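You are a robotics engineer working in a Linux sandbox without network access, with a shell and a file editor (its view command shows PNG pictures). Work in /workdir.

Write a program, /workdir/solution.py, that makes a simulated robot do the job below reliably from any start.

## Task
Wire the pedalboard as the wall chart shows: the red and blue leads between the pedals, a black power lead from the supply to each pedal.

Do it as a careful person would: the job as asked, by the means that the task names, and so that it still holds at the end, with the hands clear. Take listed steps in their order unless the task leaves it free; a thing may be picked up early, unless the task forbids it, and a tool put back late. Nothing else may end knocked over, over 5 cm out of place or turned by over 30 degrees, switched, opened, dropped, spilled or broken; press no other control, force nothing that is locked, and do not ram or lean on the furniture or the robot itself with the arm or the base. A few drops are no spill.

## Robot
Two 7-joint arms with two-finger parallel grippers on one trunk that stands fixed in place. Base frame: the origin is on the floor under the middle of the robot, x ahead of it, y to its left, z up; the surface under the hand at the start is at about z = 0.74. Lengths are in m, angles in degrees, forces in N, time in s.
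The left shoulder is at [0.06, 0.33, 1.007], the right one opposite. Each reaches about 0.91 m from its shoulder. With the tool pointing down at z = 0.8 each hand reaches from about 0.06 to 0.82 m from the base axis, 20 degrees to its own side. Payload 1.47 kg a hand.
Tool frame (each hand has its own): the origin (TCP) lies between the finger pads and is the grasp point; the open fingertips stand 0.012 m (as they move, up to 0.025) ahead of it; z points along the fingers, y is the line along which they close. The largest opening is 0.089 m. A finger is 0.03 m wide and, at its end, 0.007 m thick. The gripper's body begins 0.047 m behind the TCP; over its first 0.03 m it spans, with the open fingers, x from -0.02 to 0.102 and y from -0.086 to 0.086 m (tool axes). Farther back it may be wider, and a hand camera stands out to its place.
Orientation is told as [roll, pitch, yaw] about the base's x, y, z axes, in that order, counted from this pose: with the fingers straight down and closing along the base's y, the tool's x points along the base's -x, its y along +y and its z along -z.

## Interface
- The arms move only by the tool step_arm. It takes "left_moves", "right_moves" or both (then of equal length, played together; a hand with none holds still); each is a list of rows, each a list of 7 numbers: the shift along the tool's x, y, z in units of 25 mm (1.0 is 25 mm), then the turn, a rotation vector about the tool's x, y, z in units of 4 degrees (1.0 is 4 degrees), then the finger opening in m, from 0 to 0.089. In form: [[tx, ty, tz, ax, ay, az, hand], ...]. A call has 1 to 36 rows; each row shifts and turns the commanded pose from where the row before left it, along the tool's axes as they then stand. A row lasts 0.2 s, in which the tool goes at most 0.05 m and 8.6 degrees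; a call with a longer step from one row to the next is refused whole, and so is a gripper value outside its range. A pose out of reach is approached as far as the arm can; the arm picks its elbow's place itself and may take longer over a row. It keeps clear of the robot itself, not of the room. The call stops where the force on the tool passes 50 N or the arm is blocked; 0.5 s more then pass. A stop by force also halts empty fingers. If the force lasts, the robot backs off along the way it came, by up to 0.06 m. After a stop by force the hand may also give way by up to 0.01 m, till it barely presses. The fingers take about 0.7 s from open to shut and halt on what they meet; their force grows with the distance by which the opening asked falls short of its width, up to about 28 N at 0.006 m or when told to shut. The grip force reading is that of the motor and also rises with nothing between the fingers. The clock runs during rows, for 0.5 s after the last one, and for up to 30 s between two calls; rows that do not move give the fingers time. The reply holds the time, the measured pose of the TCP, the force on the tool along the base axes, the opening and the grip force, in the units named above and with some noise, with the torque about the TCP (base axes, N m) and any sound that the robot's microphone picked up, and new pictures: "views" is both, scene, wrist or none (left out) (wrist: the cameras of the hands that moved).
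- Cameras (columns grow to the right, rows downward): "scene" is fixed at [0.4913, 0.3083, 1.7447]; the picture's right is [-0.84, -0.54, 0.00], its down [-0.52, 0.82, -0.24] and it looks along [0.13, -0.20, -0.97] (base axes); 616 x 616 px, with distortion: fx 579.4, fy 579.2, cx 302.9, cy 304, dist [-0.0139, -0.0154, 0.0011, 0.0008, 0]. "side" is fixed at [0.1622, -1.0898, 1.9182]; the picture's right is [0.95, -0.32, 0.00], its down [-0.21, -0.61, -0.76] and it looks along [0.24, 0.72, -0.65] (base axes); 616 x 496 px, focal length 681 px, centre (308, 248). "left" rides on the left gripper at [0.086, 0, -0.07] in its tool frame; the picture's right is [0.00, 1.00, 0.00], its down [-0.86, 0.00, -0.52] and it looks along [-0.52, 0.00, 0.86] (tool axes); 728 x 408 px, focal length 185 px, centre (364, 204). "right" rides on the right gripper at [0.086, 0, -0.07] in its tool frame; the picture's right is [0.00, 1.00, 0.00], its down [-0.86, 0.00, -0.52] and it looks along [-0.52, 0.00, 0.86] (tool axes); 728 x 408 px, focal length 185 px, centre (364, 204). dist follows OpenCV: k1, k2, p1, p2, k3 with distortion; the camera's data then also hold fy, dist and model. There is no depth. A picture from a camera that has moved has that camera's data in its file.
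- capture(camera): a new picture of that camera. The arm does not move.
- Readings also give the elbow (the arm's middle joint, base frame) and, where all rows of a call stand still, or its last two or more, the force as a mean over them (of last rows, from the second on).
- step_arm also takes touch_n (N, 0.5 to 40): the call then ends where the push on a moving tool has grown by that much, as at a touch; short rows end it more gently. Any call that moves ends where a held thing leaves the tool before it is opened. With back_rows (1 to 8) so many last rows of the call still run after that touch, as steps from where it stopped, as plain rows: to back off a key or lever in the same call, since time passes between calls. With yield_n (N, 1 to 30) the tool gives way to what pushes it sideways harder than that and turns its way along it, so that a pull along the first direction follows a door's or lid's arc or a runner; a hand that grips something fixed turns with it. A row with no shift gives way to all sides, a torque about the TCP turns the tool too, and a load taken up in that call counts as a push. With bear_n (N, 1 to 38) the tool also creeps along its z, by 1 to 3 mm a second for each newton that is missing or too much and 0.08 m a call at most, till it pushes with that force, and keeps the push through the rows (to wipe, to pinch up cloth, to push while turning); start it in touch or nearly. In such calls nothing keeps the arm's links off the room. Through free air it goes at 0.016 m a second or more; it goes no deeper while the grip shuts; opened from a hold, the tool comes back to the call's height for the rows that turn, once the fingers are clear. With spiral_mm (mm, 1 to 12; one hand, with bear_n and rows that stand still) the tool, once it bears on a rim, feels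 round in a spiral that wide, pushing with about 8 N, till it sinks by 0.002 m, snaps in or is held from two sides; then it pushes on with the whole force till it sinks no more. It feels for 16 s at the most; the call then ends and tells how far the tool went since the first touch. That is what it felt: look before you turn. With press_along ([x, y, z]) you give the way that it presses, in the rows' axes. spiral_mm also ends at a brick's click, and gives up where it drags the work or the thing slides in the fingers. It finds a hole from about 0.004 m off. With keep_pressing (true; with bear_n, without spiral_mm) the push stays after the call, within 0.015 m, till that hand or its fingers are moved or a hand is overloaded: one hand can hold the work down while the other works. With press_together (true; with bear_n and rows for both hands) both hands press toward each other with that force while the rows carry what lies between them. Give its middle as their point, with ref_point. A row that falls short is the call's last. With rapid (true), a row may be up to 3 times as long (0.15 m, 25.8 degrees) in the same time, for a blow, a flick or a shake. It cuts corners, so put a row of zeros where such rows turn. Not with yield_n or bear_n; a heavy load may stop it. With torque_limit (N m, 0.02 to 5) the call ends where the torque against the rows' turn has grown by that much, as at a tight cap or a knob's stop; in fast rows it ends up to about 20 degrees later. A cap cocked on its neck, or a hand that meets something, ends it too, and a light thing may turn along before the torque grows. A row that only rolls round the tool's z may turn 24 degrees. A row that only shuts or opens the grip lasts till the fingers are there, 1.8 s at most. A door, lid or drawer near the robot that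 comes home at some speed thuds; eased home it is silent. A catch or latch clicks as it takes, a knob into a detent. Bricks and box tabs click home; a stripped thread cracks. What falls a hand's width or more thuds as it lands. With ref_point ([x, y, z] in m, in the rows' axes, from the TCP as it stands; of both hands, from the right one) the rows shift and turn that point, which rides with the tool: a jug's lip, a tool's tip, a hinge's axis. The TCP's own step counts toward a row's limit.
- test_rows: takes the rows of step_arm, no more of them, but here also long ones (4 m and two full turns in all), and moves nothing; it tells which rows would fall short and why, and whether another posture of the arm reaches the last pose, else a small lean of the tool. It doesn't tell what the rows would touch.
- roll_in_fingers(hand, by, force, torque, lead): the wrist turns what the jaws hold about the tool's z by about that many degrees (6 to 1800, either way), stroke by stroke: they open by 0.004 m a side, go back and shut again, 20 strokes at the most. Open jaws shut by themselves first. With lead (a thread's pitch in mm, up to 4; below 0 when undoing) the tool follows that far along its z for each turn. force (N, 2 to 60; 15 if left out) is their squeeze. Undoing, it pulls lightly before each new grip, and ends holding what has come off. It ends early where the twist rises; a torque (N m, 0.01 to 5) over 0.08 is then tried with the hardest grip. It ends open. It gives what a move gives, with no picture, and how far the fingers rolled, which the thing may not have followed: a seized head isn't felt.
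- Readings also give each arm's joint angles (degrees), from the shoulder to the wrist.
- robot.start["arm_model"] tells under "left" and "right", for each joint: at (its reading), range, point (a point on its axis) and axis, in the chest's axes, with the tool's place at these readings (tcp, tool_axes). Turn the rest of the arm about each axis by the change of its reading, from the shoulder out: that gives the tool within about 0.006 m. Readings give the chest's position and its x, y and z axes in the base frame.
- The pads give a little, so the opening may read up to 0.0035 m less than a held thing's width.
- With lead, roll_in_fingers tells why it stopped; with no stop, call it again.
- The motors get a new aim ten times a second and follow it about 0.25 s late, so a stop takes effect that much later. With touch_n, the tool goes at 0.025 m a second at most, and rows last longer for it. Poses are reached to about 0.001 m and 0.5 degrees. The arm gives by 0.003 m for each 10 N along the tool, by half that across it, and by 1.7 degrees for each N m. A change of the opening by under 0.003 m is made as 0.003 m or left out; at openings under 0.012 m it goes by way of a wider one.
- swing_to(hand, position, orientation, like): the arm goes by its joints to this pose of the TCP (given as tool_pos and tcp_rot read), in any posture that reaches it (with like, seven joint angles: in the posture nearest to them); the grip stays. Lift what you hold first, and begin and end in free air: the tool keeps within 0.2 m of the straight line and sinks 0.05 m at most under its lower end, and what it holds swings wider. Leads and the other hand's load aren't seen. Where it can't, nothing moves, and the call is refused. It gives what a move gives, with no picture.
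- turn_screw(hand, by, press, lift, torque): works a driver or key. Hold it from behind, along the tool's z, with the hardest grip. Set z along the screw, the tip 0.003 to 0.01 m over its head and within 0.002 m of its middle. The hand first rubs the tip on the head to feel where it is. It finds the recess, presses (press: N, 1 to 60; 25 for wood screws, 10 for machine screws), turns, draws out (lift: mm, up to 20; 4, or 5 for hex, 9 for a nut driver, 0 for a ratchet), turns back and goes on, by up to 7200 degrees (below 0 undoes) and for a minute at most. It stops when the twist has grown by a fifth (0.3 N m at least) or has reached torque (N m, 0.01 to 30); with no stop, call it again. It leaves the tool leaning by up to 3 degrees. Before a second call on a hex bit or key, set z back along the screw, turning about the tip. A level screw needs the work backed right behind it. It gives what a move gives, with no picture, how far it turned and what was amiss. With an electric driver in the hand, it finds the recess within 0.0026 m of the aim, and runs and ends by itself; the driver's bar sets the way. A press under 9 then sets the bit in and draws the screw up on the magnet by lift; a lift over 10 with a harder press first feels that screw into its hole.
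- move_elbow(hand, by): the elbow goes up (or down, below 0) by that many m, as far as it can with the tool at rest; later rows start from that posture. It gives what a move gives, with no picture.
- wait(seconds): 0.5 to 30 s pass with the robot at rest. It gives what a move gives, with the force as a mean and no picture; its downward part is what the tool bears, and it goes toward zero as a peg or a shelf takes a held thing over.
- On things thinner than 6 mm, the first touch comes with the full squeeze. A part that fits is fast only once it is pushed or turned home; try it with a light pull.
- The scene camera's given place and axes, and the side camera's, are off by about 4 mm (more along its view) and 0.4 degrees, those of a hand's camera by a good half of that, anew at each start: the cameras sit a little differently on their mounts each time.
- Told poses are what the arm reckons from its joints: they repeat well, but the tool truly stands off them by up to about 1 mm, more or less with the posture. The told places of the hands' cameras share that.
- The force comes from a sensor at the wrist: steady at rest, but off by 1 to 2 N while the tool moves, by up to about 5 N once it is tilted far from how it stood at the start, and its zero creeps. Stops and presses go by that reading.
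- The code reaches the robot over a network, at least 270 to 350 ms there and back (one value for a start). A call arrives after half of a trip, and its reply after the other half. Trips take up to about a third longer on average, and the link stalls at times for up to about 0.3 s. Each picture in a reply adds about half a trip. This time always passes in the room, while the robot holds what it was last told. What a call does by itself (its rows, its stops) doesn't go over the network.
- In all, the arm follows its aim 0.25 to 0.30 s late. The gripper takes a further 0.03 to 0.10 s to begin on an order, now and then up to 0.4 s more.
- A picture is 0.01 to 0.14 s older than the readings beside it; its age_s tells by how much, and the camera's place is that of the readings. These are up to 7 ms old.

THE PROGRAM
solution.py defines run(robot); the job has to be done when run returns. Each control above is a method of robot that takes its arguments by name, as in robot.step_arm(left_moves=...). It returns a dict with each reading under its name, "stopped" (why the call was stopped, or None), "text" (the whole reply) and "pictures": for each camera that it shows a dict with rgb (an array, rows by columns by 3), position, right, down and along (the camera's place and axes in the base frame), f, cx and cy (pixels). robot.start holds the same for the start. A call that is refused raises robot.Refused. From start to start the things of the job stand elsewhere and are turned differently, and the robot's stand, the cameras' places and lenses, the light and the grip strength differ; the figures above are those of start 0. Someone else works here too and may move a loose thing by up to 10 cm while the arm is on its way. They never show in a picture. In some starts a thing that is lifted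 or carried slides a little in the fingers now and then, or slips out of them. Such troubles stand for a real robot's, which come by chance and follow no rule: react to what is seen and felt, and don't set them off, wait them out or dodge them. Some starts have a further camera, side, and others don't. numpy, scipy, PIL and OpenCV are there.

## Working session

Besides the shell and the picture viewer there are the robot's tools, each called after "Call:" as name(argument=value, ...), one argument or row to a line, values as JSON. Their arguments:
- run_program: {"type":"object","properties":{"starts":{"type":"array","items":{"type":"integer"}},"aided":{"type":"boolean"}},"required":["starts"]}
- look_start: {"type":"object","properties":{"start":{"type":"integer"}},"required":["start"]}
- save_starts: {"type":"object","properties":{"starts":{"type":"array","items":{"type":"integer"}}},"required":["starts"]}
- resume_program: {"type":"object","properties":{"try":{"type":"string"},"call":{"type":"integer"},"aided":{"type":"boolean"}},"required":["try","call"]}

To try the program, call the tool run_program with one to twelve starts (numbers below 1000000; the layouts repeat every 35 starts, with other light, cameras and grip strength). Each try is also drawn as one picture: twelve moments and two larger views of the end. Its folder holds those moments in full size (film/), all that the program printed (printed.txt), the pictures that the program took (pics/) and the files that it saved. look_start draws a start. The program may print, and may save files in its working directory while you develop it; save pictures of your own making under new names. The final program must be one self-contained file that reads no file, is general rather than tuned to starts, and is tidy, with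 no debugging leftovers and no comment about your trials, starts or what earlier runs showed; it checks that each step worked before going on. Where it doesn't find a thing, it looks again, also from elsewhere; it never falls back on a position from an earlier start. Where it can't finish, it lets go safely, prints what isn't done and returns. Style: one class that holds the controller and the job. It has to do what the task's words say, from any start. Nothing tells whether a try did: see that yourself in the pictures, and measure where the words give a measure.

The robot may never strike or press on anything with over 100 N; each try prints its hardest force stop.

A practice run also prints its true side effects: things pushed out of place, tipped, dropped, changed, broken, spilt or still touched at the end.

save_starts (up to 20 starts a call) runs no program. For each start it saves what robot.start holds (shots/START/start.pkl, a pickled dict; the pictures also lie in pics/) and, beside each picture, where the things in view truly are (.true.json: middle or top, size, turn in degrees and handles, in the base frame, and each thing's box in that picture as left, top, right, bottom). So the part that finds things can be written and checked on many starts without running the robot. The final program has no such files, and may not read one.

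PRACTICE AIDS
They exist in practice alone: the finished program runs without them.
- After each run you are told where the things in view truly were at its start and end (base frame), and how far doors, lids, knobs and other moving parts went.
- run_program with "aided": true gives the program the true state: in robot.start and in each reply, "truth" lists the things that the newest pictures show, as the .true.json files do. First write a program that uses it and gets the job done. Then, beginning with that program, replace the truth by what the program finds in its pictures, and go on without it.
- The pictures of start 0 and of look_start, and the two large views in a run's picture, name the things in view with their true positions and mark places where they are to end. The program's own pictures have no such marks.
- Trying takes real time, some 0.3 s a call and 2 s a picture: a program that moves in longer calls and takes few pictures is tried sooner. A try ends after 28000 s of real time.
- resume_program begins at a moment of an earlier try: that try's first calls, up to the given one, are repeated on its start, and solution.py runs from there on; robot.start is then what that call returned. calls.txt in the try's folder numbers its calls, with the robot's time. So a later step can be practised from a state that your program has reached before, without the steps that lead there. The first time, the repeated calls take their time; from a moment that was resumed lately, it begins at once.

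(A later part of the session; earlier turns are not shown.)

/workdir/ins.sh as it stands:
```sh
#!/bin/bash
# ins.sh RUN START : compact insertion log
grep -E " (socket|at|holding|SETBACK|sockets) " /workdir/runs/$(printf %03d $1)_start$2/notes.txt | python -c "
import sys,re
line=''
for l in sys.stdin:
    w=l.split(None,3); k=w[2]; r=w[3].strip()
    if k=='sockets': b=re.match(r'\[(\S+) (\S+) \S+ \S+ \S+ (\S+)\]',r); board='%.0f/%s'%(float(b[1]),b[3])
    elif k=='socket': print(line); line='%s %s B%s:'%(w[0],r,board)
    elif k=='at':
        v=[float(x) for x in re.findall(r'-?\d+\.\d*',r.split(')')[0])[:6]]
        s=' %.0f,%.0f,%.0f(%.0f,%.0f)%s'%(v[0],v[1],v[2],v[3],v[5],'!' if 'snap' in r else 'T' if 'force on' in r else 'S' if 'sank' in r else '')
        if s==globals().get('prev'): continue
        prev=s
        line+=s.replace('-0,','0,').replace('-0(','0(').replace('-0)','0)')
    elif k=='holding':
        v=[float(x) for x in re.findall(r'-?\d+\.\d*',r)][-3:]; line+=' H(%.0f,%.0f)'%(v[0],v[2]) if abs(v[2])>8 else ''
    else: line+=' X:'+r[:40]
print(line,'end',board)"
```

Call:
run_program(
  starts=[257,229,196,227,190,195],
)

```text
start 257: the program ran to its end; ended at 727 s after 305 calls; force stops 0; side effects: none; picture: runs/030_start257/film.png
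truly, at the start (base frame, m): red patch lead middle [0.57, 0.275, 0.744]; red patch plug middle [0.57, 0.383, 0.747], turned -2.0 degrees; red patch plug middle [0.57, 0.167, 0.747], turned -5.0 degrees; blue patch lead middle [0.616, -0.076, 0.744]; blue patch plug middle [0.593, 0.029, 0.747], turned 16.0 degrees; blue patch plug middle [0.64, -0.182, 0.747], turned 10.0 degrees; power lead middle [0.524, 0.185, 0.742]; power plug middle [0.524, 0.441, 0.746], turned 0.0 degrees; power plug middle [0.521, -0.071, 0.746], turned 180.0 degrees; power lead middle [0.593, 0.072, 0.742]; power plug middle [0.625, 0.325, 0.746], turned -7.0 degrees; power plug middle [0.56, -0.182, 0.746], turned 173.0 degrees; power lead middle [0.464, 0.102, 0.742]; power plug middle [0.418, 0.354, 0.746], turned 10.0 degrees; power plug middle [0.508, -0.15, 0.746], turned -170.0 degrees; polishing cloth middle [0.597, -0.315, 0.752], its own corners [[0.548, -0.215, 0.742], [0.492, -0.39, 0.741], [0.696, -0.408, 0.741], [0.689, -0.222, 0.741]], 44% lying open
truly, at the end (base frame, m): red patch lead middle [0.596, 0.242, 0.777]; red patch plug middle [0.663, 0.226, 0.782], turned 95.0 degrees; red patch plug middle [0.659, 0.279, 0.782], turned 117.0 degrees; blue patch lead middle [0.606, 0.124, 0.777]; blue patch plug middle [0.669, 0.161, 0.782], turned 86.0 degrees; blue patch plug middle [0.674, 0.109, 0.782], turned -85.0 degrees; power lead middle [0.548, 0.057, 0.757]; power plug middle [0.658, 0.193, 0.782], turned -80.0 degrees; power plug middle [0.679, -0.048, 0.782], turned -146.0 degrees; power lead middle [0.586, 0.106, 0.757]; power plug middle [0.648, 0.31, 0.782], turned -82.0 degrees; power plug middle [0.682, -0.082, 0.782], turned -104.0 degrees; power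 lead middle [0.542, 0.014, 0.758]; power plug middle [0.668, 0.075, 0.782], turned -79.0 degrees; power plug middle [0.676, -0.014, 0.782], turned -91.0 degrees; polishing cloth middle [0.597, -0.315, 0.752], its own corners [[0.548, -0.215, 0.742], [0.492, -0.39, 0.741], [0.696, -0.408, 0.741], [0.689, -0.222, 0.741]], 44% lying open
All ten plugs are home.
time 727.3

start 229: the program ran to its end; ended at 715 s after 285 calls; force stops 1, the hardest at 50 N; side effects: none; picture: runs/030_start229/film.png
truly, at the start (base frame, m): red patch lead middle [0.465, 0.299, 0.744]; red patch plug middle [0.466, 0.407, 0.747], turned -3.0 degrees; red patch plug middle [0.464, 0.191, 0.747], turned -6.0 degrees; blue patch lead middle [0.472, -0.032, 0.744]; blue patch plug middle [0.465, 0.076, 0.747], turned 1.0 degrees; blue patch plug middle [0.478, -0.14, 0.747], turned -2.0 degrees; power lead middle [0.434, 0.132, 0.742]; power plug middle [0.424, 0.388, 0.746], turned 2.0 degrees; power plug middle [0.442, -0.124, 0.746], turned -178.0 degrees; power lead middle [0.339, 0.097, 0.742]; power plug middle [0.372, 0.341, 0.746], turned -1.0 degrees; power plug middle [0.299, -0.143, 0.746], turned -167.0 degrees; power lead middle [0.324, 0.015, 0.743]; power plug middle [0.342, 0.267, 0.746], turned -24.0 degrees; power plug middle [0.303, -0.238, 0.746], turned 170.0 degrees; polishing cloth middle [0.497, -0.315, 0.752], its own corners [[0.448, -0.215, 0.742], [0.392, -0.39, 0.741], [0.596, -0.408, 0.741], [0.589, -0.222, 0.741]], 44% lying open
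truly, at the end (base frame, m): red patch lead middle [0.504, 0.222, 0.777]; red patch plug middle [0.569, 0.195, 0.782], turned 86.0 degrees; red patch plug middle [0.573, 0.248, 0.782], turned 88.0 degrees; blue patch lead middle [0.496, 0.104, 0.777]; blue patch plug middle [0.564, 0.13, 0.782], turned -91.0 degrees; blue patch plug middle [0.56, 0.078, 0.782], turned -94.0 degrees; power lead middle [0.473, 0.089, 0.757]; power plug middle [0.568, 0.281, 0.782], turned -93.0 degrees; power plug middle [0.538, -0.112, 0.782], turned -100.0 degrees; power lead middle [0.415, 0.004, 0.759]; power plug middle [0.55, 0.046, 0.782], turned -93.0 degrees; power plug middle [0.543, -0.044, 0.782], turned -95.0 degrees; power lead middle [0.428, 0.044, 0.757]; power plug middle [0.559, 0.163, 0.782], turned -91.0 degrees; power plug middle [0.54, -0.078, 0.782], turned 90.0 degrees; polishing cloth middle [0.497, -0.315, 0.752], its own corners [[0.448, -0.215, 0.742], [0.392, -0.39, 0.741], [0.596, -0.408, 0.741], [0.589, -0.222, 0.741]], 44% lying open
All ten plugs are home.
time 714.6

start 196: the program ran to its end; ended at 752 s after 305 calls; force stops 0; side effects: none; picture: runs/030_start196/film.png
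truly, at the start (base frame, m): red patch lead middle [0.613, 0.319, 0.744]; red patch plug middle [0.602, 0.426, 0.747], turned 4.0 degrees; red patch plug middle [0.623, 0.211, 0.747], turned -173.0 degrees; blue patch lead middle [0.585, -0.008, 0.744]; blue patch plug middle [0.6, 0.099, 0.747], turned -10.0 degrees; blue patch plug middle [0.57, -0.115, 0.747], turned -14.0 degrees; power lead middle [0.608, 0.076, 0.742]; power plug middle [0.605, 0.332, 0.746], turned -1.0 degrees; power plug middle [0.609, -0.18, 0.746], turned -180.0 degrees; power lead middle [0.542, 0.077, 0.742]; power plug middle [0.556, 0.332, 0.746], turned -3.0 degrees; power plug middle [0.525, -0.179, 0.746], turned 177.0 degrees; power lead middle [0.472, 0.157, 0.742]; power plug middle [0.488, 0.412, 0.746], turned -4.0 degrees; power plug middle [0.454, -0.098, 0.746], turned 176.0 degrees
truly, at the end (base frame, m): red patch lead middle [0.59, 0.231, 0.778]; red patch plug middle [0.658, 0.214, 0.782], turned 94.0 degrees; red patch plug middle [0.654, 0.266, 0.782], turned 94.0 degrees; blue patch lead middle [0.598, 0.113, 0.777]; blue patch plug middle [0.662, 0.149, 0.782], turned -84.0 degrees; blue patch plug middle [0.665, 0.096, 0.782], turned -86.0 degrees; power lead middle [0.542, 0.036, 0.756]; power plug middle [0.652, 0.181, 0.782], turned -78.0 degrees; power plug middle [0.667, -0.061, 0.782], turned 95.0 degrees; power lead middle [0.575, 0.095, 0.762]; power plug middle [0.644, 0.298, 0.782], turned -85.0 degrees; power plug middle [0.669, -0.094, 0.782], turned -92.0 degrees; power lead middle [0.531, 0.007, 0.758]; power plug middle [0.659, 0.063, 0.782], turned -82.0 degrees; power plug middle [0.665, -0.027, 0.782], turned 95.0 degrees; polishing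 cloth middle [0.598, -0.315, 0.752], its own corners [[0.548, -0.215, 0.742], [0.492, -0.389, 0.741], [0.696, -0.408, 0.741], [0.689, -0.222, 0.741]], 44% lying open
All ten plugs are home.
time 751.7

start 227: the program ran to its end; ended at 694 s after 291 calls; force stops 0; side effects: none; picture: runs/030_start227/film.png
truly, at the start (base frame, m): red patch lead middle [0.657, 0.158, 0.748]; red patch plug middle [0.676, 0.264, 0.747], turned -11.0 degrees; red patch plug middle [0.628, 0.054, 0.747], turned 165.0 degrees; blue patch lead middle [0.577, 0.002, 0.744]; blue patch plug middle [0.587, 0.109, 0.747], turned -8.0 degrees; blue patch plug middle [0.567, -0.106, 0.747], turned -10.0 degrees; power lead middle [0.601, 0.142, 0.742]; power plug middle [0.585, 0.397, 0.746], turned 3.0 degrees; power plug middle [0.615, -0.114, 0.746], turned -177.0 degrees; power lead middle [0.449, 0.107, 0.742]; power plug middle [0.493, 0.357, 0.746], turned -10.0 degrees; power plug middle [0.404, -0.144, 0.746], turned 170.0 degrees; power lead middle [0.455, 0.018, 0.743]; power plug middle [0.432, 0.27, 0.746], turned -8.0 degrees; power plug middle [0.477, -0.236, 0.746], turned -175.0 degrees
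truly, at the end (base frame, m): red patch lead middle [0.617, 0.285, 0.78]; red patch plug middle [0.683, 0.258, 0.782], turned -90.0 degrees; red patch plug middle [0.684, 0.311, 0.782], turned -91.0 degrees; blue patch lead middle [0.615, 0.163, 0.777]; blue patch plug middle [0.682, 0.193, 0.782], turned -67.0 degrees; blue patch plug middle [0.681, 0.14, 0.782], turned -91.0 degrees; power lead middle [0.594, 0.147, 0.756]; power plug middle [0.676, 0.344, 0.782], turned -89.0 degrees; power plug middle [0.67, -0.05, 0.782], turned -105.0 degrees; power lead middle [0.541, 0.055, 0.759]; power plug middle [0.673, 0.108, 0.782], turned -88.0 degrees; power plug middle [0.671, 0.018, 0.782], turned -95.0 degrees; power lead middle [0.551, 0.099, 0.757]; power plug middle [0.674, 0.226, 0.782], turned -84.0 degrees; power plug middle [0.671, -0.016, 0.782], turned -95.0 degrees; polishing cloth middle [0.597, -0.315, 0.752], its own corners [[0.548, -0.215, 0.742], [0.492, -0.39, 0.741], [0.696, -0.408, 0.741], [0.689, -0.222, 0.741]], 44% lying open
All ten plugs are home.
time 693.5

start 190: the program ran to its end; ended at 804 s after 335 calls; force stops 0; side effects: none; picture: runs/030_start190/film.png
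truly, at the start (base frame, m): red patch lead middle [0.577, 0.278, 0.744]; red patch plug middle [0.585, 0.386, 0.747], turned -6.0 degrees; red patch plug middle [0.569, 0.17, 0.747], turned -10.0 degrees; blue patch lead middle [0.561, -0.057, 0.744]; blue patch plug middle [0.559, 0.051, 0.747], turned -1.0 degrees; blue patch plug middle [0.564, -0.165, 0.747], turned -4.0 degrees; power lead middle [0.505, 0.068, 0.742]; power plug middle [0.503, 0.323, 0.746], turned 2.0 degrees; power plug middle [0.513, -0.188, 0.746], turned -179.0 degrees; power lead middle [0.528, 0.146, 0.743]; power plug middle [0.548, 0.401, 0.746], turned -5.0 degrees; power plug middle [0.505, -0.108, 0.746], turned 178.0 degrees; power lead middle [0.461, 0.146, 0.742]; power plug middle [0.478, 0.401, 0.746], turned -4.0 degrees; power plug middle [0.442, -0.109, 0.746], turned 176.0 degrees; pedalboard middle [0.706, 0.159, 0.778], turned -84.0 degrees
truly, at the end (base frame, m): red patch lead middle [0.58, 0.267, 0.777]; red patch plug middle [0.647, 0.25, 0.782], turned 93.0 degrees; red patch plug middle [0.644, 0.302, 0.782], turned 94.0 degrees; blue patch lead middle [0.586, 0.149, 0.777]; blue patch plug middle [0.651, 0.184, 0.782], turned -81.0 degrees; blue patch plug middle [0.654, 0.132, 0.782], turned -87.0 degrees; power lead middle [0.527, 0.082, 0.757]; power plug middle [0.64, 0.217, 0.782], turned -58.0 degrees; power plug middle [0.654, -0.025, 0.782], turned 110.0 degrees; power lead middle [0.566, 0.132, 0.757]; power plug middle [0.634, 0.334, 0.782], turned -86.0 degrees; power plug middle [0.656, -0.059, 0.782], turned -93.0 degrees; power lead middle [0.519, 0.044, 0.758]; power plug middle [0.647, 0.099, 0.781], turned -79.0 degrees; power plug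 middle [0.652, 0.009, 0.782], turned -96.0 degrees; polishing cloth middle [0.598, -0.315, 0.752], its own corners [[0.548, -0.215, 0.742], [0.492, -0.389, 0.741], [0.696, -0.408, 0.741], [0.689, -0.222, 0.741]], 44% lying open
Setback: the plug did not snap into tuner OUT
All ten plugs are home.
time 803.8

start 195: the program ran to its end; ended at 749 s after 310 calls; force stops 0; side effects: none; picture: runs/030_start195/film.png
truly, at the start (base frame, m): red patch lead middle [0.559, 0.267, 0.744]; red patch plug middle [0.562, 0.375, 0.747], turned -4.0 degrees; red patch plug middle [0.556, 0.159, 0.747], turned -7.0 degrees; blue patch lead middle [0.529, -0.076, 0.744]; blue patch plug middle [0.52, 0.032, 0.747], turned 2.0 degrees; blue patch plug middle [0.537, -0.184, 0.747], turned -1.0 degrees; power lead middle [0.507, 0.17, 0.742]; power plug middle [0.527, 0.425, 0.746], turned -5.0 degrees; power plug middle [0.485, -0.085, 0.746], turned 175.0 degrees; power lead middle [0.432, 0.141, 0.742]; power plug middle [0.43, 0.396, 0.746], turned 0.0 degrees; power plug middle [0.432, -0.115, 0.746], turned -180.0 degrees; power lead middle [0.37, 0.061, 0.742]; power plug middle [0.359, 0.317, 0.746], turned 2.0 degrees; power plug middle [0.378, -0.194, 0.746], turned -178.0 degrees; pedalboard middle [0.655, 0.101, 0.778], turned -92.0 degrees
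truly, at the end (base frame, m): red patch lead middle [0.526, 0.22, 0.778]; red patch plug middle [0.592, 0.197, 0.782], turned 89.0 degrees; red patch plug middle [0.593, 0.25, 0.782], turned 89.0 degrees; blue patch lead middle [0.524, 0.102, 0.777]; blue patch plug middle [0.591, 0.132, 0.782], turned 82.0 degrees; blue patch plug middle [0.59, 0.08, 0.782], turned -92.0 degrees; power lead middle [0.502, 0.087, 0.756]; power plug middle [0.586, 0.283, 0.782], turned -90.0 degrees; power plug middle [0.577, -0.111, 0.782], turned 120.0 degrees; power lead middle [0.459, 0.04, 0.757]; power plug middle [0.583, 0.165, 0.782], turned -84.0 degrees; power plug middle [0.578, -0.077, 0.782], turned 101.0 degrees; power lead middle [0.449, -0.006, 0.759]; power plug middle [0.581, 0.047, 0.782], turned -91.0 degrees; power plug middle [0.579, -0.043, 0.782], turned -96.0 degrees; polishing cloth middle [0.548, -0.315, 0.752], its own corners [[0.498, -0.215, 0.742], [0.442, -0.389, 0.741], [0.646, -0.408, 0.741], [0.639, -0.222, 0.741]], 44% lying open
Setback: the plug binds in the mouth of tuner OUT
All ten plugs are home.
time 749.3
```

```bash
cd /workdir; python scan.py 30; ./ins.sh 30 190 | head -5; ./ins.sh 30 195 | head -4; ./ins.sh 30 229; grep -h " plan .*False" runs/030*/notes.txt
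```

```text
== start190 layout 15 calls 336 t 804 tries 12 pulls 0
   41 t=93 SETBACK the plug did not snap into tuner OUT
== start195 layout 20 calls 311 t 749 tries 11 pulls 0
   27 t=81 SETBACK the plug binds in the mouth of tuner OUT
== start196 layout 21 calls 306 t 752 tries 11 pulls 0
== start227 layout 17 calls 292 t 694 tries 10 pulls 0
== start229 layout 19 calls 286 t 715 tries 10 pulls 0
   79 step_arm stopped in row 1 (right hand): the force on the tool passed its limit at 50 N (the readings are from after the
== start257 layout 12 calls 306 t 727 tries 11 pulls 0

10 tuner OUT B708/5.6: 1,0,0(0,0)T 14,0,1(-1,0)S 16,0,-1(2,-1)T H(-4,19) 15,0,-1(2,-1) 27,1,-1(-16,0) H(-3,22) 27,1,-1(4,-4) 32,1,-1(-15,3) H(-2,21) 32,1,-1(4,-4) 38,1,-1(-12,0) 38,1,-1(0,0)T X:the plug did not snap into tuner OUT
45 tuner OUT B713/4.3: H(-4,19) 18,0,0(1,-1) 28,0,-2(-15,-1)!
65 compressor IN B717/3.4:
80 compressor IN B719/3.0: -4,0,0(-2,0)T 7,0,-2(-1,0)S 14,0,-1(1,-1)T H(-4,19) 14,0,-1(1,-1) 27,0,-2(-20,3)!

9 tuner OUT B657/-1.6: -4,0,0(0,0)T 6,0,-2(-1,0)S 6,-1,-2(-1,-3)T X:the plug binds in the mouth of tuner OUT
31 tuner OUT B657/-1.5: 0,0,0(1,0)T 16,-1,1(-1,-1)S 17,-1,0(2,-1)T H(-5,21) 16,-1,0(2,-1) 28,-1,0(-15,2)!
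58 compressor IN B657/-1.6: 7,-1,0(-1,0)T 16,-1,0(2,-1)T H(-4,21) 16,-1,0(2,-1) 28,-1,0(-16,2)!

9 tuner OUT B629/-4.1: 8,0,0(-1,1)T 18,0,0(2,-2)T H(-6,22) 17,0,0(2,-1) 29,0,0(-14,2)!
35 compressor IN B629/-4.2: 9,0,0(3,-1)T 10,0,0(1,0)T H(-5,22) 10,0,0(2,-1) 29,0,-2(-9,-3)!
61 compressor OUT B630/-4.4: 8,0,0(2,-1)T 15,0,0(1,-1)T H(-6,22) 15,0,0(2,-2) 26,0,0(1,-1)!
87 overdrive IN B630/-4.4: 9,0,0(2,-1)T 16,0,0(1,-1)T H(-4,21) 16,0,0(2,-1) 27,0,0(-16,3)!
113 supply 3 B630/-4.1: 0,1,0(-1,0)T 3,1,1(-1,-1)S H(-0,23) 2,1,-1(0,-1) 8,1,-1(-14,4)!
145 tuner 9V B630/-4.1: -2,1,0(0,0)T 3,0,0(-1,-1)S H(-5,22) 2,1,0(0,-1) 8,1,0(-17,3)!
171 supply 2 B630/-4.3: 0,-1,0(-2,0)T 3,-1,0(-1,-1)S H(-0,22) 2,-1,0(0,-1) 8,-1,0(-13,3)!
201 compressor 9V B630/-4.1: 0,0,0(2,-1)T 3,0,0(-10,-1) H(-5,22) 2,0,-1(0,-2) 7,0,0(-16,3)!
227 supply 1 B630/-4.3: 0,-1,0(-1,0)T 3,-1,-1(-1,-1)S H(-0,21) 2,-1,0(0,-1) 8,-1,0(-11,2)!
257 overdrive 9V B631/-4.4: -3,-1,0(0,0)T 2,-1,0(-1,0)S H(-3,21) 1,-1,0(1,-1) 7,-1,0(-20,5)! end 630/-4.2
65 t=144 plan [436.9 284.5 747.0 0.0 0.0 186.0] left [0. 0. 0.] False
9 t=32 plan [607.0 332.5 746.0 0.0 0.0 78.0] left [0. 0. 0.] False
9 t=32 plan [627.6 326.5 746.0 0.0 0.0 84.0] left [0. 0. 0.] False
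```

```bash
cd /workdir && ls && wc -l src/* solution.py && cat src/a_head* src/a_init*
```

```text
__pycache__
ba0.py
base.py
bias.py
black.pkl
boards.pkl
boards2.pkl
both.py
cases12.pkl
coarse.py
ds.pkl
ds.py
ed.py
ev.py
ev2.py
fits8.pkl
gr.py
ins.sh
jab.py
job.py
kin.py
lay.py
lg.py
mer.py
mk.py
nt.sh
off.py
ov.py
pics
plugs.py
runs
sc.py
scan.py
shots
solution.py
src
src_v1
src_v2
src_v3
src_v4
src_v5_hold
src_v6
start0
sv.py
t1.py
t10.py
t11.py
t12.py
t13.py
t14.py
t15.py
t16.py
t17.py
t18.py
t19.py
t2.py
t20.py
t21.py
t22.py
t23.py
t24.py
t25.py
t26.py
t27.py
t28.py
t29.py
t3.py
t30.py
t31.py
t4.py
t5.py
t6.py
t7.py
t8.py
t9.py
tools.py
top.py
tr.py
view
vis.py
wall.py
   131 src/a_head.py
    22 src/a_init.py
   295 src/b_see.py
    86 src/c_move.py
   613 src/d_job.py
    22 src/dev0.py
    34 src/dev1.py
    23 src/exp1.py
    29 src/exp2.py
    21 src/exp3.py
    18 src/exp4.py
  1181 solution.py
  2475 total
"""Wires the pedalboard: two patch leads between the pedals, a power lead to each pedal."""
import collections
import itertools
import math

import cv2
import numpy as np
from scipy.ndimage import map_coordinates
from scipy.spatial.transform import Rotation

# A pose is [x, y, z, roll, pitch, yaw] in m and degrees. A hand's own axes are x ahead (away
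# from its camera), y left, z up; a plug's x points to its tip; the board's x points from the
# sockets to its back, with the origin on the table under its middle.
TABLE = 0.74
TOOL = np.diag([-1.0, 1.0, -1.0])
SIDE = {"left": 1, "right": -1}
SHOULDER = np.array([0.06, 0.33])
REACH = 0.7
LEFT_WALL = 0.485
BEHIND_BOARD = 0.09                              # free room from the board's middle to the back wall
FINGERTIP = 0.025
FINGER_FLANK = ((0.0, 0.007), (0.012, 0.01), (0.025, 0.013), (0.046, 0.018), (0.054, 0.025),
                (0.061, 0.032), (0.075, 0.04))   # height over the tip, thickness there
CAMERA_HOUSING = (0.102, 0.04, 0.072)            # ahead, to each side, over the fingertips
LOOSE, AJAR, WIDE = 0.021, 0.024, 0.089

# Where each hand waits, with joint angles that keep the elbow in from the wall on the left.
HOME = {"left": (np.array([0.58, 0.31, 0.98, 0, 0, 180]), [69, 45, -91, 100, 46, 83, -29]),
        "right": (np.array([0.58, -0.38, 0.98, 0, 0, -180]), [-25, 10, 21, 103, -4, 67, -2])}

# The board: each unit's box, and a mix of red, green and blue in which the unit stands out.
FACE, TOP = -0.060, 0.062
UNITS = {
    "tuner": (np.array([[FACE, 0.1280, 0.0242], [0.054, 0.2285, 0.062]]), (-0.3, 0.0, 1.0)),
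    "compressor": (np.array([[FACE, 0.010, 0.0242], [0.054, 0.110, 0.062]]), (-1.0, 1.0, 0.0)),
    "overdrive": (np.array([[FACE, -0.1082, 0.0242], [0.054, -0.008, 0.062]]), (1.0, -1.3, 0.0)),
    "supply": (np.array([[FACE, -0.236, 0.0242], [0.019, -0.1285, 0.062]]), (-1.0, 0.0, 0.3)),
}
BOARD_SOLIDS = np.array([
    [[-0.061, -0.250, 0.0], [0.063, 0.247, 0.025]],    # base
    [[FACE, -0.237, 0.02], [0.055, 0.229, 0.063]],     # units
    [[-0.040, -0.108, 0.06], [0.050, 0.229, 0.078]],   # knobs and switches
])
BOARD_SHADOW = np.array([[-0.078, -0.25, 0.0], [0.063, 0.247, 0.007]])
SOCKET_HEIGHT = 0.042

# The wall chart, one lead a line in working order. A socket has its y on the board, the colour
# of its lead and the hand that plugs it.
Socket = collections.namedtuple("Socket", "name y colour hand")
WIRING = (
    (Socket("tuner OUT", 0.1453, "red", "left"), Socket("compressor IN", 0.0931, "red", "left")),
    (Socket("compressor OUT", 0.0269, "blue", "left"), Socket("overdrive IN", -0.025, "blue", "left")),
    (Socket("supply 3", -0.2164, "black", "right"), Socket("tuner 9V", 0.1785, "black", "left")),
    (Socket("supply 2", -0.182, "black", "right"), Socket("compressor 9V", 0.06, "black", "left")),
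    (Socket("supply 1", -0.1477, "black", "right"), Socket("overdrive 9V", -0.058, "black", "left")),
)

# Plugs: the body's radius and half length; the pin's length and the last stretch of it that a
# socket's catch resists; the share of that stretch which each push in turn goes for; the share of
# SAG that a push makes up for; the pull beyond which the plug is left standing part way in.
PATCH = dict(radius=0.007, half=0.015, pin=0.030, catch=0.012, pushes=(1.0, 0.5, 0.5), sag=1.0, pull=6)
POWER = dict(radius=0.006, half=0.013, pin=0.009, catch=0.0045, pushes=(1.0, 0.5), sag=0.5, pull=25)
PLUGS = {"red": PATCH, "blue": PATCH, "black": POWER}
CABLE = 0.48
SEATED_GAP = 0.0065
STIFFNESS = 2500.0
SAG = np.array([0, 0, -0.0024, 0, 1.0, 0])
CELL = 0.0015
TRIES = 12

# How a hand holds a plug: grip is the hand's pose in the plug's axes.
Hold = collections.namedtuple("Hold", "hand colour grip")


def axes_of(pose):
    return Rotation.from_euler("xyz", pose[3:], degrees=True).as_matrix()


def place(pose, points):
    """Points given in a pose's own axes, in the base frame."""
    return np.asarray(points) @ axes_of(pose).T + pose[:3]


def local(pose, points):
    """Points of the base frame, in a pose's own axes."""
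    return (np.asarray(points) - pose[:3]) @ axes_of(pose)


def compose(pose, inner):
    """A pose given in another pose's own axes, in the base frame."""
    turn = Rotation.from_matrix(axes_of(pose) @ axes_of(inner))
    return np.r_[place(pose, inner[:3]), turn.as_euler("xyz", degrees=True)]


def inverse(pose):
    turn = Rotation.from_matrix(axes_of(pose).T)
    return np.r_[local(pose, np.zeros(3)), turn.as_euler("xyz", degrees=True)]


def wrap(angle, middle=0.0):
    return (angle - middle + 180.0) % 360.0 - 180.0 + middle


def unit(vectors):
    return vectors / np.maximum(np.linalg.norm(vectors, axis=-1, keepdims=True), 1e-12)


def grid(*values):
    return np.array(list(itertools.product(*values)), float)


def sample(image, pixels):
    return map_coordinates(image, [pixels[..., 1], pixels[..., 0]], order=1)


def warp(image, pixels):
    pixels = pixels.astype(np.float32)
    return cv2.remap(image, pixels[..., 0], pixels[..., 1], cv2.INTER_LINEAR)


def ramp(values, low, high):
    return np.clip((values - low) / (high - low), 0.0, 1.0)


def shifted(pose, ahead=0.0, left=0.0, up=0.0):
    """The pose moved along its own axes."""
    return np.r_[place(pose, [ahead, left, up]), pose[3:]]


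class Setback(Exception):
    """A step did not work; the job goes on from a new look at the table."""
class PedalboardJob:
    def __init__(self, robot):
        self.robot = robot
        self.now = robot.start
        self.aim = {hand: self.pose(hand) for hand in SIDE}
        self.opening = dict.fromkeys(SIDE, WIDE)
        self.mounts = {hand: np.zeros(6) for hand in SIDE}
        self.board = self.search_board(self.views_of(robot.start))
        self.back_wall = self.board[0] + BEHIND_BOARD
        self.table = None        # colour maps of the table from the last survey
        self.socket = None       # the socket in work
        self.seated = set()
        self.caught = set()      # sockets that held on to their plug without a snap
        self.tries = collections.Counter()
        self.looks = itertools.count()
        self.whereabouts = {}    # where the plug that is meant for a socket was last known to lie
        self.strangers = []      # black plugs that did not follow when the lead in work was tugged
        self.blanks = []         # places where a close look found no plug
        self.crowded = False     # whether the fingers found no room round the last plug
        self.hold = None
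        self.way_back = []       # the poses that the held plug has been carried through
```

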